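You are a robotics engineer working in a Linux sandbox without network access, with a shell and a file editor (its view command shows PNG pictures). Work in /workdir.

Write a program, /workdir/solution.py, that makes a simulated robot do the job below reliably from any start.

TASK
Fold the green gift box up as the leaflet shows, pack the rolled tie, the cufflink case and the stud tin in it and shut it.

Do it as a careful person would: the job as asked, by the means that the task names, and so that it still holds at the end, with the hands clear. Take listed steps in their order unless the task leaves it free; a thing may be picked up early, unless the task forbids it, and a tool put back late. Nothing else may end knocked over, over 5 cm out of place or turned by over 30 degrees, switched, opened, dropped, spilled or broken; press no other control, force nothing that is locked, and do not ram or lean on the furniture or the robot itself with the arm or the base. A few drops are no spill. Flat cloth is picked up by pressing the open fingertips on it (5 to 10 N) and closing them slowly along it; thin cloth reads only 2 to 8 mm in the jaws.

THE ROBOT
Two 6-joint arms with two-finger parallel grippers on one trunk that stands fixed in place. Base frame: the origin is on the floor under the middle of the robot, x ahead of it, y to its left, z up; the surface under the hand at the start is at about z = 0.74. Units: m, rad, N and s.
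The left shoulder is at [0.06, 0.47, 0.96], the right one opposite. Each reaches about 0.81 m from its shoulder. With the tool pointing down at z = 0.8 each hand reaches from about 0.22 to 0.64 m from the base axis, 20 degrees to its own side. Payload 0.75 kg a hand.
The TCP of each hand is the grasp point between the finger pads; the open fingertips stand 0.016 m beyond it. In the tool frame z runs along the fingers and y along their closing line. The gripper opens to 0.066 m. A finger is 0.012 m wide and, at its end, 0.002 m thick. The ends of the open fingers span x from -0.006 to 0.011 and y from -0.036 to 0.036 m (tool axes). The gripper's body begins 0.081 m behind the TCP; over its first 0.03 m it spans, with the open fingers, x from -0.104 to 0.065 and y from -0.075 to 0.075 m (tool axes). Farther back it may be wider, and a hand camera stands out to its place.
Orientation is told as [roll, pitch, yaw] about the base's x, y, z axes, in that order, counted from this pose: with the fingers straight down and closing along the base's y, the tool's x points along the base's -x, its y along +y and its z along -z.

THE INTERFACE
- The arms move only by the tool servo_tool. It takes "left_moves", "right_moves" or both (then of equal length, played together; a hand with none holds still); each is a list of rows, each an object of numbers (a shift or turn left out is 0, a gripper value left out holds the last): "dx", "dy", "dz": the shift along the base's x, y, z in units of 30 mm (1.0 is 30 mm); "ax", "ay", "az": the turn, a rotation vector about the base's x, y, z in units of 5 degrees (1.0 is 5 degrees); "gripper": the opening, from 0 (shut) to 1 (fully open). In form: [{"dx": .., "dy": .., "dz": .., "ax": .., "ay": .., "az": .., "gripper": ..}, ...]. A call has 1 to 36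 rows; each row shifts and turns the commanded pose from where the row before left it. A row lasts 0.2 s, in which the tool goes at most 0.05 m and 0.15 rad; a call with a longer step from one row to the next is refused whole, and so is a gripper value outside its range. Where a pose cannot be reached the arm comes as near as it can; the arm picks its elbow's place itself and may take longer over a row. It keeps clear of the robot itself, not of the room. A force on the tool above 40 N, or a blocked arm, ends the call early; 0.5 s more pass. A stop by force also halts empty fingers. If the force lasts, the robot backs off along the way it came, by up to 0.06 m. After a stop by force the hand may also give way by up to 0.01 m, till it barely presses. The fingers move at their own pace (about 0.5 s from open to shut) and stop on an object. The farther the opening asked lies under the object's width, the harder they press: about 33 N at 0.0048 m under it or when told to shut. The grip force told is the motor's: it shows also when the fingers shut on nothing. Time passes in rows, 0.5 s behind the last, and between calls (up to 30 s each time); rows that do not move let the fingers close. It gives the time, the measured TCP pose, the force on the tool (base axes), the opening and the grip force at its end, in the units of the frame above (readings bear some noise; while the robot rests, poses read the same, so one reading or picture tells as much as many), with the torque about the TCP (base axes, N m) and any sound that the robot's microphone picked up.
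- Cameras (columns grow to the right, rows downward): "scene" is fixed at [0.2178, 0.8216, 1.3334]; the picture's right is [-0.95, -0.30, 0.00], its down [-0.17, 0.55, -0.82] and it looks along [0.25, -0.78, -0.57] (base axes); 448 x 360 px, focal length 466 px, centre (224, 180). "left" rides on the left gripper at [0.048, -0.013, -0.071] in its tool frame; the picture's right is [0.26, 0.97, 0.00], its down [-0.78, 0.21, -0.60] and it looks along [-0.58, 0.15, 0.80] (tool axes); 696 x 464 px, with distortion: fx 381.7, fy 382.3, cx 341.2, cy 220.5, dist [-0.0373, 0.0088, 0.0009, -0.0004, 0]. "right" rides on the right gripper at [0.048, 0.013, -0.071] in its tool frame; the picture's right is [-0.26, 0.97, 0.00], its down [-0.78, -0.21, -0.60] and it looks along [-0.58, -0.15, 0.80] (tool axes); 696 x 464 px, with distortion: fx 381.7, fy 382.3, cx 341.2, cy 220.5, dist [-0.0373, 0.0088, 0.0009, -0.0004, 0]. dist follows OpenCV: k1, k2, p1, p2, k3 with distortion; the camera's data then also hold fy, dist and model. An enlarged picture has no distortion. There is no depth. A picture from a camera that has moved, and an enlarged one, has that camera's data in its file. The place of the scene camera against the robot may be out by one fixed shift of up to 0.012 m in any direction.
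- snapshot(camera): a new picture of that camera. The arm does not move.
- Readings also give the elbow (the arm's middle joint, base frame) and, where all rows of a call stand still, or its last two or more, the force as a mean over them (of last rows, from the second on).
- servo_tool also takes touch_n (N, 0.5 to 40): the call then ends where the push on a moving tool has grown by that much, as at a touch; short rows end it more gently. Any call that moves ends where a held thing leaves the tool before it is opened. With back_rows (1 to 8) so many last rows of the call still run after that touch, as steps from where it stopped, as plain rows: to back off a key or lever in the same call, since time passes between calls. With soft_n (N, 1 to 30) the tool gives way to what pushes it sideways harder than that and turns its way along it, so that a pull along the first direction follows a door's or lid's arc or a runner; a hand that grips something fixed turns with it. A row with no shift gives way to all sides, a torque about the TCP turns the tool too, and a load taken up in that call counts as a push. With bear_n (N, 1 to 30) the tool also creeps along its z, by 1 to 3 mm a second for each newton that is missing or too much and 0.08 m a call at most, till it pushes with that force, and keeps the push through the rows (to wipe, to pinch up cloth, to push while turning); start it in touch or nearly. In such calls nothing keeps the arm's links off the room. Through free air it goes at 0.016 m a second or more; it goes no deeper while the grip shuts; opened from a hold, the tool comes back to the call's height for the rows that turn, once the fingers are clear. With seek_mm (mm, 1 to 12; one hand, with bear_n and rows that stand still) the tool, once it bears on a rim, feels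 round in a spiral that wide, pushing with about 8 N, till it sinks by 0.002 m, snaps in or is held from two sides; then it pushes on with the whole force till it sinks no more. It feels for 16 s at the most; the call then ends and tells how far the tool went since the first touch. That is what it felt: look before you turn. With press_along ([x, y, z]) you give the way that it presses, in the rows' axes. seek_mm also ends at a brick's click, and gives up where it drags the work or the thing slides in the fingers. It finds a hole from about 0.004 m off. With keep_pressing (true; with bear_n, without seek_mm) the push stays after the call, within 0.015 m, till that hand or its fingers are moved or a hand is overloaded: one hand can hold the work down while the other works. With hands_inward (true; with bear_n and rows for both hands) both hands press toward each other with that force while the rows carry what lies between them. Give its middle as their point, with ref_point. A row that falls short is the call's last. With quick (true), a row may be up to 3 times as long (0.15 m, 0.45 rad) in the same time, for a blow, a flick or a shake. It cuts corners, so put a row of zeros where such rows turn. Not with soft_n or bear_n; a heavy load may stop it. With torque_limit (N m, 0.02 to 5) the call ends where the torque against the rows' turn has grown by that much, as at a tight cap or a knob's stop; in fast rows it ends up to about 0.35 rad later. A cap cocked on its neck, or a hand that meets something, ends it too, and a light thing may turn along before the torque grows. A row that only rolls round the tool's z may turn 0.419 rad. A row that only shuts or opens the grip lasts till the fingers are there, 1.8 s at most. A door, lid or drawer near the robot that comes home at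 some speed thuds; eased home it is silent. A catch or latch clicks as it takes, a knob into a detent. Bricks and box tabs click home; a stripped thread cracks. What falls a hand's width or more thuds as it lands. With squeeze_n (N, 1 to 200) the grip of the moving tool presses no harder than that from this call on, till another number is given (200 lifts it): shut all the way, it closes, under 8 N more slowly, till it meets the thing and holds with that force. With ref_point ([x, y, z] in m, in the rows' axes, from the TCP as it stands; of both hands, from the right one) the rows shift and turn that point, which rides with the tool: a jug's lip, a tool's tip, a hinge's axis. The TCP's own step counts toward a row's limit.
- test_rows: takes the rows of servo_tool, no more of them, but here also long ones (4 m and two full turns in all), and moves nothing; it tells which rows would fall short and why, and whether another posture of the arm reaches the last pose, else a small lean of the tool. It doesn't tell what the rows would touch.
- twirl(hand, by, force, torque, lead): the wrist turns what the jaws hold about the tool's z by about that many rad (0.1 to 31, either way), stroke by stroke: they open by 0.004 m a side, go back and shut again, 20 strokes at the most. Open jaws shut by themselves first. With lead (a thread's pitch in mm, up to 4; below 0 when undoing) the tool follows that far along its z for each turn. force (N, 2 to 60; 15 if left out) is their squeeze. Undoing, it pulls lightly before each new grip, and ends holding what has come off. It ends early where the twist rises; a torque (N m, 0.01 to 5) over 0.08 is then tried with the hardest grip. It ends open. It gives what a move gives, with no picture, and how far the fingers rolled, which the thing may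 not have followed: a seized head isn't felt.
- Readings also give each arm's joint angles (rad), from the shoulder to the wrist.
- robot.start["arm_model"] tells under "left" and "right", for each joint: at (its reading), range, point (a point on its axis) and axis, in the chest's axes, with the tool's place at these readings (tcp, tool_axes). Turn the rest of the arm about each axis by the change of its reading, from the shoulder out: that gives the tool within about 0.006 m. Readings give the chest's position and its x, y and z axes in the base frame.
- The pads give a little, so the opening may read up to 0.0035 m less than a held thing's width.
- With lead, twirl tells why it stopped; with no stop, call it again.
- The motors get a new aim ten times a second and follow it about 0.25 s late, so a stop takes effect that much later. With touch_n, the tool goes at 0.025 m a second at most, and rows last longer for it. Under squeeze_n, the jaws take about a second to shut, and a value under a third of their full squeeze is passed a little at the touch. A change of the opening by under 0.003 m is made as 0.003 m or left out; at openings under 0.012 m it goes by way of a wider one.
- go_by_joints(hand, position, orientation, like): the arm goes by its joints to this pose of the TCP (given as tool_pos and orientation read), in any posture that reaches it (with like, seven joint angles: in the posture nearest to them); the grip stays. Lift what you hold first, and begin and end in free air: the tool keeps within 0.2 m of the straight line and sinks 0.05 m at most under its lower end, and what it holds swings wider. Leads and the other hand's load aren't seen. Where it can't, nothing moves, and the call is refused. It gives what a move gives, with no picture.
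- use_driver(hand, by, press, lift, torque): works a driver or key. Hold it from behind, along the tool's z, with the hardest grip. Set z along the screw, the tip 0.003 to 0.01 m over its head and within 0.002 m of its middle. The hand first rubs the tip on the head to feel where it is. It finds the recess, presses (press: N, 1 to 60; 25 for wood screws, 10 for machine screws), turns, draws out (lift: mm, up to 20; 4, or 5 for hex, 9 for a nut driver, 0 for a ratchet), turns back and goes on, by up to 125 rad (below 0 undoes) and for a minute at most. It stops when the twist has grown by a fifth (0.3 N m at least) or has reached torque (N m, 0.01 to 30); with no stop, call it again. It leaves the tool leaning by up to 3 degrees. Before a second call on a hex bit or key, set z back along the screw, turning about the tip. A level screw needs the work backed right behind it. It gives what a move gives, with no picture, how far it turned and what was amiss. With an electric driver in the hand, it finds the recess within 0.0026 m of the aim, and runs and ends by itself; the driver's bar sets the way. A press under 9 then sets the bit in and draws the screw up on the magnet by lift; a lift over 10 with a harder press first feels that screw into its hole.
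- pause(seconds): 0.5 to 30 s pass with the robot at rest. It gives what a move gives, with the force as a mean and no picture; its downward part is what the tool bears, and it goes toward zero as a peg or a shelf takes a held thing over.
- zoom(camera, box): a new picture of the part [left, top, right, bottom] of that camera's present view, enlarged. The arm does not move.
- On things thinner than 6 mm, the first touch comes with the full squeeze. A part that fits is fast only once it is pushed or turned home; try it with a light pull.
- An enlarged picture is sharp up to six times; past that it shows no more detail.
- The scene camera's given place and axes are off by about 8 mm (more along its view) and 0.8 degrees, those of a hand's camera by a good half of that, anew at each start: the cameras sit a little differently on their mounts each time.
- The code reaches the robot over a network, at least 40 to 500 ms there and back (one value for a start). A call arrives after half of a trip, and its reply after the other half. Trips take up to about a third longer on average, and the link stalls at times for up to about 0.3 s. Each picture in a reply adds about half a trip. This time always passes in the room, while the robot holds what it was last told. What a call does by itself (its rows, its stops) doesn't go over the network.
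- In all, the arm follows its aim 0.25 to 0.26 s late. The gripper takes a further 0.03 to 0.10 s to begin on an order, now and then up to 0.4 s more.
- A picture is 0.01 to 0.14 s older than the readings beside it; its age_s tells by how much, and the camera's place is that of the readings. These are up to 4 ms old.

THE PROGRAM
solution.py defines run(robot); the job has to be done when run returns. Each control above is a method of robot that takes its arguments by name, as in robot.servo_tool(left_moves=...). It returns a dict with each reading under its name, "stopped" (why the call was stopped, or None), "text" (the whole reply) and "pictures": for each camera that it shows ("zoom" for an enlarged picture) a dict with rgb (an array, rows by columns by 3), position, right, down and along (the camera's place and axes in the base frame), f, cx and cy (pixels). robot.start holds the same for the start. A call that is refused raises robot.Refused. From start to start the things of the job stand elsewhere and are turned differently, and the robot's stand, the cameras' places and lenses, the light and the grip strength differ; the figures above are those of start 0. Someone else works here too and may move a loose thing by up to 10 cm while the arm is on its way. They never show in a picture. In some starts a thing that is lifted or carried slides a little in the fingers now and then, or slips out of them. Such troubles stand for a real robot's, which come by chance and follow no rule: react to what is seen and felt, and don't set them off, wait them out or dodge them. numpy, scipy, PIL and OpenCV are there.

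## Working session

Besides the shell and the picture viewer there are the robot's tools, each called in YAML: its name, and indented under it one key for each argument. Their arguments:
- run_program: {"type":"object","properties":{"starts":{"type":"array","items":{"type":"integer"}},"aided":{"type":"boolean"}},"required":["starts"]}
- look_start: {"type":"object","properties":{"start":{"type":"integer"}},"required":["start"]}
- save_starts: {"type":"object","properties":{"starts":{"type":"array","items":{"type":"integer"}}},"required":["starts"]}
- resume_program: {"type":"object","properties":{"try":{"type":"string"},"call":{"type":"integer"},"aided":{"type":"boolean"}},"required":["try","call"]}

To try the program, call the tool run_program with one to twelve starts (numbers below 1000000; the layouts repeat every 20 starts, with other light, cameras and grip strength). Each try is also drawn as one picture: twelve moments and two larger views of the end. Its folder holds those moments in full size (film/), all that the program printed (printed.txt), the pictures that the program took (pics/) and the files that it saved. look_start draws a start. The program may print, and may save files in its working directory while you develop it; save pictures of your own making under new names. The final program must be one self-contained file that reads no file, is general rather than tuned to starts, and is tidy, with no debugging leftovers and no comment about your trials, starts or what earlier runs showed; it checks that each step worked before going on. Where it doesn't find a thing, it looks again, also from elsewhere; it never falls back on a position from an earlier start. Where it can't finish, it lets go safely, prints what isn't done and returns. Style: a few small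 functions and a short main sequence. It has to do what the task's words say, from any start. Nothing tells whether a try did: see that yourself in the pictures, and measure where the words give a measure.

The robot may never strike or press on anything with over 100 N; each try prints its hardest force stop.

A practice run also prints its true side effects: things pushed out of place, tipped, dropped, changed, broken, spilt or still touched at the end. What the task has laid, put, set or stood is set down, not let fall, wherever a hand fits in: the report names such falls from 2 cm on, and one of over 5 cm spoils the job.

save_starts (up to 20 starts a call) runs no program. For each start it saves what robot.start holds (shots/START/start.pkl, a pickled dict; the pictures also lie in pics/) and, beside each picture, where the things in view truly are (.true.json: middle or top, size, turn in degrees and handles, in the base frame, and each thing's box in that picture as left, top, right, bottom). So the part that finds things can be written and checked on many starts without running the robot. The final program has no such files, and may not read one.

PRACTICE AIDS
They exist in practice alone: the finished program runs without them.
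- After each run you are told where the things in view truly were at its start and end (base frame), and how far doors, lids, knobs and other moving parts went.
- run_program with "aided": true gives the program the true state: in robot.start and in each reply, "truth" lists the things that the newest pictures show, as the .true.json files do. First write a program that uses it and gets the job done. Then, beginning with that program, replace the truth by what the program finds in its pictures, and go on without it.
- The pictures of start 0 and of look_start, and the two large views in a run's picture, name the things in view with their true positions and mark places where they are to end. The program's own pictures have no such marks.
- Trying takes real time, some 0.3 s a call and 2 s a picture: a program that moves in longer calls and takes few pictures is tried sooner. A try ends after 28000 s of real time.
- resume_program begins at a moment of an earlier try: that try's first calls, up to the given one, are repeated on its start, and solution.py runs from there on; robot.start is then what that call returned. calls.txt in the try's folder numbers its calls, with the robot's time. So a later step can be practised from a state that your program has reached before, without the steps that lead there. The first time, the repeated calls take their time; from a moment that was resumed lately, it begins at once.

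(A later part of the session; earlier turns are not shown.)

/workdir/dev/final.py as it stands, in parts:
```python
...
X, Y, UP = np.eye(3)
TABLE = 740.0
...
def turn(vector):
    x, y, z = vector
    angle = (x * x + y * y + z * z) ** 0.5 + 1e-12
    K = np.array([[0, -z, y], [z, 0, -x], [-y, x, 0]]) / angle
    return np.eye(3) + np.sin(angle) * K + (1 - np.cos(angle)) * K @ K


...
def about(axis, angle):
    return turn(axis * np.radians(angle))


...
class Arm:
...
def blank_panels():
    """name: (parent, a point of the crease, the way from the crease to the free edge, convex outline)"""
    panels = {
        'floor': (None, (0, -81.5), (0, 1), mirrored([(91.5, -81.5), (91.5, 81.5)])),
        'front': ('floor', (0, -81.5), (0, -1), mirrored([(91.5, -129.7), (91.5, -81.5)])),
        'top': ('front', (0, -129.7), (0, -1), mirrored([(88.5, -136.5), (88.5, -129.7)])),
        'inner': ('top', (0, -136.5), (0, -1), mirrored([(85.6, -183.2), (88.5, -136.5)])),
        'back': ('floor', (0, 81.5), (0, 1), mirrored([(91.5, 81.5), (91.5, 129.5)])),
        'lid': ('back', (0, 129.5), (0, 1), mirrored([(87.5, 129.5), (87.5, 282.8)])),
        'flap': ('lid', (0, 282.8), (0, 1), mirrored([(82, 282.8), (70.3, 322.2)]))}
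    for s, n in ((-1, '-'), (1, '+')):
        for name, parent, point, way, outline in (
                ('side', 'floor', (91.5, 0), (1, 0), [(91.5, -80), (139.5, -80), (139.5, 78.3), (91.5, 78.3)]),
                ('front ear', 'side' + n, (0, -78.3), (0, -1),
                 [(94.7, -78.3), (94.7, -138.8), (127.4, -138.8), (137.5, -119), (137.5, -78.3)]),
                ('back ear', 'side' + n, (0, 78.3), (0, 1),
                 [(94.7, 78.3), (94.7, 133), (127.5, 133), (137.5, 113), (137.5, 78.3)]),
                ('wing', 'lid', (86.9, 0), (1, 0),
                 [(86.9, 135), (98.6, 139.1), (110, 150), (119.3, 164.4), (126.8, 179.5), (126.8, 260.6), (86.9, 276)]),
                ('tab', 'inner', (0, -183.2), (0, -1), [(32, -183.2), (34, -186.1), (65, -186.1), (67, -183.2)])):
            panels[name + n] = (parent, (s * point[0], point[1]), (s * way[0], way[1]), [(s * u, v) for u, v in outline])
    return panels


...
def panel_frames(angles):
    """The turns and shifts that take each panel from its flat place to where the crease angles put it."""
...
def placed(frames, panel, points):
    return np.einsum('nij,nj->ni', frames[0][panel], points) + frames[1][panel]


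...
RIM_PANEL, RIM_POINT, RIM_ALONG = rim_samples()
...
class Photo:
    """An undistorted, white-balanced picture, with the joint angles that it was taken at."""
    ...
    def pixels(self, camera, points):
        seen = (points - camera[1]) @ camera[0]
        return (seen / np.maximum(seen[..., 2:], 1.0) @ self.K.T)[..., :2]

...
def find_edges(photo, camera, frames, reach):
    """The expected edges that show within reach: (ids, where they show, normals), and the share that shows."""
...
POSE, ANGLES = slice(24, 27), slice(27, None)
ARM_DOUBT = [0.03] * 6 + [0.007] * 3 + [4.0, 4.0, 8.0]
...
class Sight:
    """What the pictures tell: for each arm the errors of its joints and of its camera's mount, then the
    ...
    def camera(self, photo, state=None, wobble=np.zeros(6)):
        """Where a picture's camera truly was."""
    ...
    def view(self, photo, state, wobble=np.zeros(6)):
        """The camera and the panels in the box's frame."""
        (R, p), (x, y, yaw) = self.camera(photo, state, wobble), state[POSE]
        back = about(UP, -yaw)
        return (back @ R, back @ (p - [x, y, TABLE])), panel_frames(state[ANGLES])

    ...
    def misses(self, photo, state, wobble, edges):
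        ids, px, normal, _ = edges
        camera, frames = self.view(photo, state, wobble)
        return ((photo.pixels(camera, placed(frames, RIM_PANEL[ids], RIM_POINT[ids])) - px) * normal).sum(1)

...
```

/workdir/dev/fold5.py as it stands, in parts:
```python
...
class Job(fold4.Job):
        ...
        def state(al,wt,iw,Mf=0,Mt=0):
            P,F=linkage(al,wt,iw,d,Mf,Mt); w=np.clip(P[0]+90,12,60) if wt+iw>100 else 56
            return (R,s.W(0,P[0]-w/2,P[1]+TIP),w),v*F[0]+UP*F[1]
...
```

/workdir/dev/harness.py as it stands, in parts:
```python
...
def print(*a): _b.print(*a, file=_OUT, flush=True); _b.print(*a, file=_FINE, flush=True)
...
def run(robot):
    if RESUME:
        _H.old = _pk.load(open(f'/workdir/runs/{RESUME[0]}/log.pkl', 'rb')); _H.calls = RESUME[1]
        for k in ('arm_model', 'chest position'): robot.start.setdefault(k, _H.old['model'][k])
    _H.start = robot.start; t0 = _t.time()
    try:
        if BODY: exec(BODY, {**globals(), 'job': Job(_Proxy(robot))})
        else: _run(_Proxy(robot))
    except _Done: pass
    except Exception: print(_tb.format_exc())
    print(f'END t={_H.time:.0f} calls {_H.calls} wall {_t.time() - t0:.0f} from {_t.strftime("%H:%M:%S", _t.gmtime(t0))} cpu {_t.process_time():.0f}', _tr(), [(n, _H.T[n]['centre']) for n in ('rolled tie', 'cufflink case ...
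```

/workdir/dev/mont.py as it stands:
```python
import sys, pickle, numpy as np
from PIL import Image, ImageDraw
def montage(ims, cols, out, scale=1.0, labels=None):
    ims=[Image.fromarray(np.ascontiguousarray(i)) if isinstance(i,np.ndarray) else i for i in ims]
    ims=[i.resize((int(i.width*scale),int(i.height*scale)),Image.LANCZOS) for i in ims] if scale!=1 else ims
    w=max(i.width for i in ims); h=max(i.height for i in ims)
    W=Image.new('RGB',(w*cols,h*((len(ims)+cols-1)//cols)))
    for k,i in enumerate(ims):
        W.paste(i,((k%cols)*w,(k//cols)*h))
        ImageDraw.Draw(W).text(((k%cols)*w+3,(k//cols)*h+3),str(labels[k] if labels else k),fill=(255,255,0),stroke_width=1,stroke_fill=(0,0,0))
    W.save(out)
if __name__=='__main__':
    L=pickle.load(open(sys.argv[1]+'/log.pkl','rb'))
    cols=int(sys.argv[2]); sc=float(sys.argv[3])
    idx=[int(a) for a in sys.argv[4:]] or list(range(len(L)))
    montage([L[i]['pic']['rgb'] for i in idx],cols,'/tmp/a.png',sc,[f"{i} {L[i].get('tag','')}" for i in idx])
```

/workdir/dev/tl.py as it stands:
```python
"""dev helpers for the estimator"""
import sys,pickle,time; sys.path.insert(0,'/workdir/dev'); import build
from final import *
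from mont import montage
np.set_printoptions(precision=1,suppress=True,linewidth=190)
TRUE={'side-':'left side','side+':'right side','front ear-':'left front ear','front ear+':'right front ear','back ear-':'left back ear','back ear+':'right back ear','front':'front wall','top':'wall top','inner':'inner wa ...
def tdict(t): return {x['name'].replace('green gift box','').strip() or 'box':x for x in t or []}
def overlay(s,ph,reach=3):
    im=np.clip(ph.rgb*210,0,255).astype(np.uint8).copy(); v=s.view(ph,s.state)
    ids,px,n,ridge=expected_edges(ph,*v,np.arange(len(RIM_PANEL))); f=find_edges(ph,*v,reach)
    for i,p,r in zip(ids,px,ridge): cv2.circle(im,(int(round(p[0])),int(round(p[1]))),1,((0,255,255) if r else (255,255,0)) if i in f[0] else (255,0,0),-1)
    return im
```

```bash
cd /workdir; sed 's/  */ /g' runs/068_start6/out.txt | cut -c1-170 | head -64; for s in 3 12; do sed 's/  */ /g' runs/068_start$s/out.txt | cut -c1-170 | grep -v "^sweep\|^drag" | head -26; done
```

```text
 calibrated [27] err [0.1 4.2 0.5] | [473. 122. -1.] | 
 offsets [-0.9 -0.3 -0.1 1.4 1.2 4.3] [-0.6 -0.2 -0.3 3.1 -0.6 -2.1] eye [ 0.2 -2.6 0.3] [-1.6 0.8 -0.5] sd [0.09, 0.11, 0.11, 0.05, 0.08, 0.41, 0.07, 0.16, 0.17, 0.06, 0
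park cufflink case t=64
 spot cufflink case [30] [646.1 -99.1] 75 err [4.1 8.9] -5 z 0.753 tilt 0
set the cufflink case aside: the cufflink case is out of reach
 look 0.78 [34] err [-0.4 3.7 0.6] | [473. 122. -1.] | s-~4 B~36 L~101 w-~3 w+~87 fl~87
park cufflink case t=76
 spot cufflink case [37] [646.1 -99.3] 75 err [4.1 8.7] -5 z 0.753 tilt 0
set the cufflink case aside: the cufflink case is out of reach
 look 0.73 [41] err [-0.1 3.6 0.6] | [473. 122. -1.] | s-~4 s+~71 fe+~-42 be+~79 B~21 L~54 w-~87 w+~103 fl~81
park cufflink case t=93
 spot cufflink case [44] [646. -99.4] 75 err [4. 8.6] -5 z 0.753 tilt 0
set the cufflink case aside: the cufflink case is out of reach
 look 0.73 [49] err [-0.3 3.8 0.6] | [473. 122. -1.] | s-~6 s+~72 fe+~-42 be+~78 B~38 L~36 w-~84 w+~113 fl~84
park cufflink case t=115
 spot cufflink case [52] [646.4 -99.4] 72 err [4.4 8.6] -8 z 0.753 tilt 0
 spot cufflink case [65] [ 568.9 -282.9] 21 err [3.9 6.1] 1 z 0.753 tilt 0
park stud tin t=158
 spot stud tin [69] [309.6 -38.2] 0 err [1.6 3.8] z 0.751 tilt 0
 spot stud tin [82] [ 461.6 -292.3] 0 err [3.6 4.7] z 0.751 tilt 0
park rolled tie t=195
 spot rolled tie [86] [ 325.7 -141.1] 0 err [1.7 4.9] z 0.757 tilt 0
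 spot rolled tie [99] [ 366.4 -289. ] 0 err [4.4 6. ] z 0.757 tilt 0
 look 0.74 [104] err [-0.2 3.7 0.6] | [473. 122. -1.] | s-~5 s+~71 fe+~-43 be+~78 B~35 L~38 w-~84 w+~109 fl~84
drag (330, 55, 0) t=238
 look 0.10 [114] err [33.1 78.8 18.4] | [316. 44. -12.] | s-~5 s+~76 fe+~-43 be+~78 B~30 L~35 w-~82 w+~109 fl~87
drag (330, 55, 0) t=261
 look 0.09 [124] err [ 60.6 146.4 17.4] | [297. -15. -17.] | s-~5 s+~86 fe+~-43 be+~78 B~29 L~36 w-~82 w+~109 fl~87
drag (330, 55, 0) t=282
 look 0.15 [134] err [ 45.8 106.5 20.6] | [273. -99. -18.] | s-~5 s+~82 fe+~-43 be+~78 B~24 L~34 w-~82 w+~109 fl~90
drag (330, 55, 0) t=302
 .. call 137 left stopped in row 4 (left hand): the force on the tool passed its limit at 40 N (the readings
bring the box into place: stopped in row 4 (left hand): the force on the tool passed its limit at 40 N (the readings are from after the stop); the commanded pose is now t
 look 0.14 [142] err [33.7 55.4 16.3] | [273. -99. -18.] | s-~39 s+~91 fe-~-51 fe+~16 be-~41 be+~24 T~24 I~3 B~61 w-~6 w+~120 fl~84
drag (330, 55, 0) t=319
 look 0.15 [152] err [ 1. -9.7 -0.2] | [315. -14. -9.] | s-~40 s+~74 fe-~-51 fe+~18 be-~42 be+~24 T~29 I~7 B~55 w-~6 w+~119 fl~84
drag (330, 55, 0) t=347
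 look 0.16 [162] err [-0.7 14.4 16.9] | [325. 65. -4.] | s-~38 s+~77 fe-~-51 fe+~22 be-~42 be+~24 T~25 I~3 B~57 w-~6 w+~115 fl~87
drag (330, 55, 0) t=369
 .. call 165 left stopped in row 3 (left hand): the force on the tool passed its limit at 40 N (the readings
bring the box into place: stopped in row 3 (left hand): the force on the tool passed its limit at 40 N (the readings are from after the stop); the commanded pose is now t
 look 0.09 [170] err [-4.1 21.8 14.5] | [327. 64. -4.] | s-~87 fe-~-18 fe+~-45 be-~-42 be+~117 F~79 T~123 I~3 B~44 L~28 w+~123 fl~81
drag (330, 55, 0) t=386
 look 0.14 [180] err [-2. -6.4 4. ] | [348. 37. -7.] | s-~82 fe-~-18 fe+~-40 be-~-43 be+~117 F~77 T~123 I~4 B~38 L~26 w+~123 fl~81
drag (330, 55, 0) t=410
 look 0.22 [190] err [ -3.1 -37.1 -0.7] | [333. 61. -4.] | s-~88 fe-~-18 fe+~-35 be-~-43 be+~118 F~77 T~123 I~4 B~29 L~28 w+~129 fl~81
bend the side+ panel: could not bring the box into place
 look 0.47 [194] err [ -2.6 -36.3 0.1] | [333. 61. -4.] | s-~14 fe-~5 fe+~-33 be-~45 be+~6 F~76 T~60 I~6 B~45 L~27 w+~117 fl~78
drag (330, 55, 0) t=434
 .. call 197 left stopped in row 4 (left hand): the force on the tool passed its limit at 40 N (the readings
bring the box into place: stopped in row 4 (left hand): the force on the tool passed its limit at 40 N (the readings are from after the stop); the commanded pose is now t
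 look 0.46 [202] err [ -3.1 -44.2 -0.2] | [334. 60. -4.] | s-~17 fe-~-21 fe+~-39 be-~39 be+~11 T~118 I~66 B~42 L~30 w-~18 w+~117 fl~78
drag (330, 55, 0) t=458
 look 0.21 [212] err [ -0.8 -78.4 0.7] | [333. 99. -1.] | s-~16 fe-~-21 fe+~-39 be-~38 be+~11 T~118 I~66 B~49 L~38 w-~18 w+~115 fl~78
drag (330, 55, 0) t=485
 look 0.17 [222] err [ 2.2 -105.3 1.1] | [337. 133. 0.] | s-~16 fe-~-21 fe+~-39 be-~36 be+~12 T~118 I~66 B~54 L~37 w-~17 w+~116 fl~78
drag (330, 55, 0) t=505
 .. call 225 right stopped in row 5 (right hand): the force on the tool passed its limit at 40 N (the reading
bring the box into place: stopped in row 5 (right hand): the force on the tool passed its limit at 40 N (the readings are from after the stop); the commanded pose is now 
 look 0.23 [230] err [ 2.9 -98.9 1. ] | [337. 133. 0.] | s-~12 s+~62 fe-~-18 fe+~-39 be-~42 be+~-20 T~120 I~66 B~31 L~42 w-~69 w+~120 fl~73
drag (330, 55, 0) t=521
 look 0.20 [240] err [ 1.5 -113.8 -1.3] | [331. 154. 0.] | s-~9 s+~62 fe-~-18 fe+~-39 be-~42 be+~-13 T~120 I~66 B~32 L~38 w-~81 w+~120 fl~75
drag (330, 55, 0) t=547
 .. call 243 left stopped in row 4 (left hand): the force on the tool passed its limit at 40 N (the readings
 calibrated [27] err [-0.8 0.4 -0.7] | [305. 193. 1.] | 
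 offsets [-0.9 -0.3 0.2 2.4 -0.3 -3.1] [-0.2 0.6 -0.6 -1.3 2.7 -0. ] eye [-3.9 6.1 1.2] [ 2.2 -2.7 0.3] sd [0.13, 0.13, 0.18, 0.06, 0.12, 0.42, 0.07, 0.16, 0.2, 0.06, 0.0
park rolled tie t=62
 spot rolled tie [30] [567.5 -58.6] 0 err [-1.5 -4.6] z 0.757 tilt 0
 spot rolled tie [42] [ 548.2 -292.8] 0 err [-2.8 -5.8] z 0.757 tilt 0
park stud tin t=94
 spot stud tin [45] [322.5 -69.7] 0 err [-2.5 0.3] z 0.751 tilt 0
 !! stud tin moved 24 to [0.328, -0.095, 0.751] call 50 hand 0.06 away
 .. call 50 right stopped in row 9 (right hand): the held thing left the tool; the commanded pose is now the
set the stud tin aside: stopped in row 9 (right hand): the held thing left the tool; the commanded pose is now the measured one
 look 0.59 [57] err [-2.4 1.3 -0.4] | [305. 193. 1.] | s+~49 fe-~-49 fe+~-13 be-~-21 be+~-8 B~50 L~88 w+~123 fl~97
park stud tin t=121
 spot stud tin [60] [330.7 -87.6] 0 err [-2.3 0.4] z 0.751 tilt 0
 spot stud tin [72] [ 456.3 -292.9] 0 err [-2.7 -3.9] z 0.751 tilt 0
park cufflink case t=159
 spot cufflink case [75] [ 322.9 -166.7] 66 err [-3.1 0.3] -1 z 0.753 tilt 0
 spot cufflink case [87] [ 364.3 -293.4] 3 err [-3.7 -2.4] 3 z 0.753 tilt 0
 look 0.56 [91] err [-1.8 1.2 -0.5] | [305. 193. 1.] | s+~52 fe-~-50 fe+~-11 be-~-20 be+~-10 B~54 L~93 w+~123 fl~97
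 look 0.48 [101] err [-2.2 7.7 -0.5] | [336. 53. 1.] | s+~61 fe-~-49 fe+~-10 be-~-20 be+~-10 B~49 L~108 w+~123 fl~99
 look 0.67 [126] err [-1.1 -0.1 -0.5] | [335. 51. 1.] | fe-~-49 be-~-21 B~52 L~107 w+~123 fl~98
nick side+ t=269
 look 0.57 [143] err [-2.5 -0.8 0.2] | [326. 46. 1.] s+=4 | s+~47 fe-~-49 be-~-22 B~52 L~106 w+~123 fl~98
 look 0.59 [169] err [-2.1 -0.5 0.2] | [326. 45. 1.] s+=4 | s+~50 fe-~-49 be-~-26 be+~-15 B~57 L~103 w+~123 fl~98
 .. call 173 left stopped in row 2 (left hand): the force on the tool passed its limit at 40 N (the readings
bring the box into place: stopped in row 2 (left hand): the force on the tool passed its limit at 40 N (the readings are from after the stop); the commanded pose is now t
 look 0.63 [178] err [-2.2 0.5 0.1] | [326. 45. 1.] s+=4 | s-~15 s+~53 fe-~-12 fe+~-4 be-~-6 be+~-16 B~69 w+~120 fl~81
 calibrated [27] err [4.7 0.6 0.1] | [432. 249. -34.] | 
 offsets [-0.6 -0.3 0.4 1.5 -1.3 0.8] [-0.4 -0.2 0.3 1.2 -1.7 -1. ] eye [-5.4 0.9 -0.2] [-3. -0.3 -1.9] sd [0.09, 0.13, 0.14, 0.05, 0.09, 0.4, 0.06, 0.16, 0.18, 0.06, 0.0
park cufflink case t=64
 spot cufflink case [30] [526.1 32.2] 30 err [5.1 1.2] 4 z 0.753 tilt 0
 spot cufflink case [42] [ 546.9 -291.7] 177 err [ 4.9 -0.7] 0 z 0.753 tilt 0
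park rolled tie t=100
 spot rolled tie [45] [ 540. -142.3] 0 err [5. 1.7] z 0.757 tilt 0
 spot rolled tie [57] [ 445. -289.8] 0 err [6. 1.2] z 0.757 tilt 0
park stud tin t=127
 spot stud tin [60] [388.9 -3.7] 0 err [5.9 1.3] z 0.751 tilt 0
 spot stud tin [72] [ 345.2 -291.1] 0 err [ 5.2 -0.1] z 0.751 tilt 0
 look 0.91 [76] err [4.7 1.2 0.1] | [432. 249. -34.] | 
 look 0.12 [86] err [37.5 46.8 15. ] | [273. 81. -22.] | 
 look 0.91 [96] err [4.7 0.2 0.3] | [298. 8. -16.] | 
 look 0.89 [106] err [ 4.1 -0.3 0.4] | [307. 63. -11.] | 
 look 0.91 [116] err [ 4.2 -0.2 0.2] | [340. 56. -7.] | 
 look 0.85 [126] err [ 3.8 -0.3 0.5] | [316. 56. -3.] | 
 look 0.91 [136] err [4.7 0.3 0.3] | [336. 58. -1.] | 
 look 0.91 [146] err [4.3 0.3 0.3] | [322. 51. -1.] | 
nick side+ t=304
 look 0.83 [163] err [ 4.2 -0.3 0.4] | [315. 46. 0.] | s+~53
 look 0.81 [189] err [ 4.6 -0.2 0.5] | [315. 47. 0.] | s+~55 fe+~-4 be+~-11
 look 0.84 [199] err [ 4. -0.4 -0.1] | [331. 55. 1.] | s+~60 fe+~-5 be+~-11
 look 0.84 [224] err [ 4.3 0.1 -0.1] | [331. 54. 1.] | s+~54 fe+~-4 be+~-11
 look 0.84 [250] err [ 4.9 0. -0.2] | [330. 52. 1.] | s+~55 fe+~-4 be+~-12
 look 0.85 [276] err [ 4.4 0.1 -0.2] | [331. 53. 1.] | s+~55 fe+~-5 be+~-11
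```

```bash
cd /workdir; cat > dev/off.py <<'E'
"""offline access to a run's photos"""
from tl import *
import json,glob,os,copy
import final
SH={n: n.replace('front ear', 'fe').replace('back ear', 'be').replace('side', 's').replace('wing', 'w').replace('front', 'F').replace('top', 'T').replace('inner', 'I').replace('back', 'B').replace('lid', 'L').replace('flap', 'fl') for n in TRUE}
class Run:
    def __init__(s,name):
        s.dir=glob.glob(f'/workdir/runs/{name}')[0]; s.log=pickle.load(open(s.dir+'/log.pkl','rb')); m=s.log['model']
        s.arms=[Arm(a,m) for a in ('left','right')]; s.meta={p['call']:p for p in s.log['photos']}
    def photo(s,call):
        m=s.meta[call]; f=f"{s.dir}/pics/{call:03d}_{m['side']}"; pic=json.load(open(f+'.json')); pic['rgb']=cv2.imread(f+'.png')[...,::-1]
        arm=s.arms[m['side']=='right']; arm.q=m['q']; return Photo(pic,arm)
    def sight(s,blob):
        S=pickle.loads(blob); box=Sight(s.arms); box.__dict__.update(S['box']); return box
def true_pose(T): b=T['box']; return np.array([b['centre'][0]*1000,b['centre'][1]*1000,b['yaw']])
def true_angles(T): return {n:T[t]['now'] for n,t in TRUE.items() if t in T}
E
cat > dev/t6.py <<'E'
from off import *
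from scipy.optimize import least_squares
# residuals of the calibration with the box pose known, with and without extra parameters
for name in sys.argv[1:]:
    r=Run(name); calls=sorted(r.meta)[:12]; photos=[r.photo(c) for c in calls]; box=r.sight(r.log['looks'][0]['before']); tp=true_pose(r.meta[calls[0]]['T'])
    box.state[ANGLES]=0
    edges=[find_edges(p,*box.view(p,box.state),4) for p in photos]; print(name,'shares',np.round([e[3] for e in edges],2).tolist())
    print('  rms',[round(float(np.std(box.misses(p,box.state,np.zeros(6),e))),2) for p,e in zip(photos,edges)])
    frames=panel_frames(box.state[ANGLES])
    for k,arm in enumerate(r.arms):
        sel=[(p,e) for p,e in zip(photos,edges) if p.arm is arm]
        for label,extra in (('plain',[0,0,0,0,0]),('xy',[5,5,0,0,0]),('xyz',[5,5,5,0,0]),('xyz tilt',[5,5,5,.01,.01])):
            sc=np.r_[ARM_DOUBT,extra]
            def res(x):
                st=box.state.copy(); e=x*sc; st[12*k:12*k+12]=e[:12]; out=[]
                for p,(ids,px,n,_) in sel:
                    R,c=box.camera(p,st); Q=turn([e[15],e[16],0]); R,c=Q@R,arm.points[1]+Q@(c-arm.points[1])+e[12:15]; back=about(UP,-tp[2])
                    out.append(((p.pixels((back@R,back@(c-[tp[0],tp[1],TABLE])),placed(frames,RIM_PANEL[ids],RIM_POINT[ids]))-px)*n).sum(1))
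                return np.r_[np.concatenate(out),x]
            f=least_squares(res,np.r_[box.state[12*k:12*k+12]/ARM_DOUBT,np.zeros(5)],loss='soft_l1',f_scale=.5); e=f.x*sc
            print('  ',arm.side,label,'rms %.2f'%np.std(f.fun[:-17]),np.degrees(e[:6]),e[9:12],e[12:15],np.degrees(e[15:]))
E
cd dev; python3 t6.py 068_start6 068_start12 068_start3 068_start18
```

```text
Traceback (most recent call last):
  File "/workdir/dev/t6.py", line 5, in <module>
    r=Run(name); calls=sorted(r.meta)[:12]; photos=[r.photo(c) for c in calls]; box=r.sight(r.log['looks'][0]['before']); tp=true_pose(r.meta[calls[0]]['T'])
                                                    ~~~~~~~^^^
  File "/workdir/dev/off.py", line 11, in photo
    m=s.meta[call]; f=f"{s.dir}/pics/{call:03d}_{m['side']}"; pic=json.load(open(f+'.json')); pic['rgb']=cv2.imread(f+'.png')[...,::-1]
                                                                            ~~~~^^^^^^^^^^^
FileNotFoundError: [Errno 2] No such file or directory: '/workdir/runs/068_start6/pics/003_left.json'
```

```bash
cd /workdir && ls dev dev/src && ls runs/068_start6 runs/068_start6/pics | head -80
```

```text
dev:
__pycache__
build.py
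bundle.py
card.py
clear.py
e1.py
e2.py
e3.py
e4.py
e5.py
e6.py
ed.py
fake.py
final.py
fold.py
fold3.py
fold4.py
fold5.py
fold6.py
geo1.py
harness.py
job.py
kerr.py
kin.py
lay.py
lib0.py
mk.py
mont.py
motion.py
off.py
pnp.py
pnp011.pkl
poses005.pkl
rect.py
rect2.py
show.sh
src
stiff.py
t1.py
t2.py
t3.py
t4.py
t5.py
t6.py
tl.py
top.py
trail.py
trail2.py
trail3.py
trail4.py
trail5.py
true_poses.npy
xp.py

dev/src:
a_head.py
b_arms.py
c_card.py
d_sight.py
e_things.py
f_job.py
g_things.py
h_creases.py
i_walls.py
j_lid.py
z_main.py
runs/068_start6:
calls.txt
film
film.png
fine.txt
log.pkl
out.txt
pics
printed.txt
solution.py

runs/068_start6/pics:
000_left.json
000_left.png
000_right.json
000_right.png
000_scene.json
000_scene.png
004_left.json
004_left.png
007_left.json
007_left.png
011_left.json
011_left.png
014_left.json
014_left.png
016_left.json
016_left.png
019_left.json
019_left.png
023_right.json
023_right.png
026_right.json
026_right.png
029_right.json
029_right.png
031_right.json
031_right.png
034_right.json
034_right.png
036_right.json
036_right.png
040_right.json
040_right.png
044_left.json
044_left.png
045_right.json
045_right.png
049_right.json
049_right.png
053_left.json
053_left.png
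054_right.json
054_right.png
058_right.json
058_right.png
063_left.json
063_left.png
064_right.json
064_right.png
068_right.json
068_right.png
084_right.json
084_right.png
089_right.json
089_right.png
105_right.json
105_right.png
109_right.json
109_right.png
125_right.json
125_right.png
129_left.json
129_left.png
130_right.json
130_right.png
141_left.json
141_left.png
142_right.json
142_right.png
```

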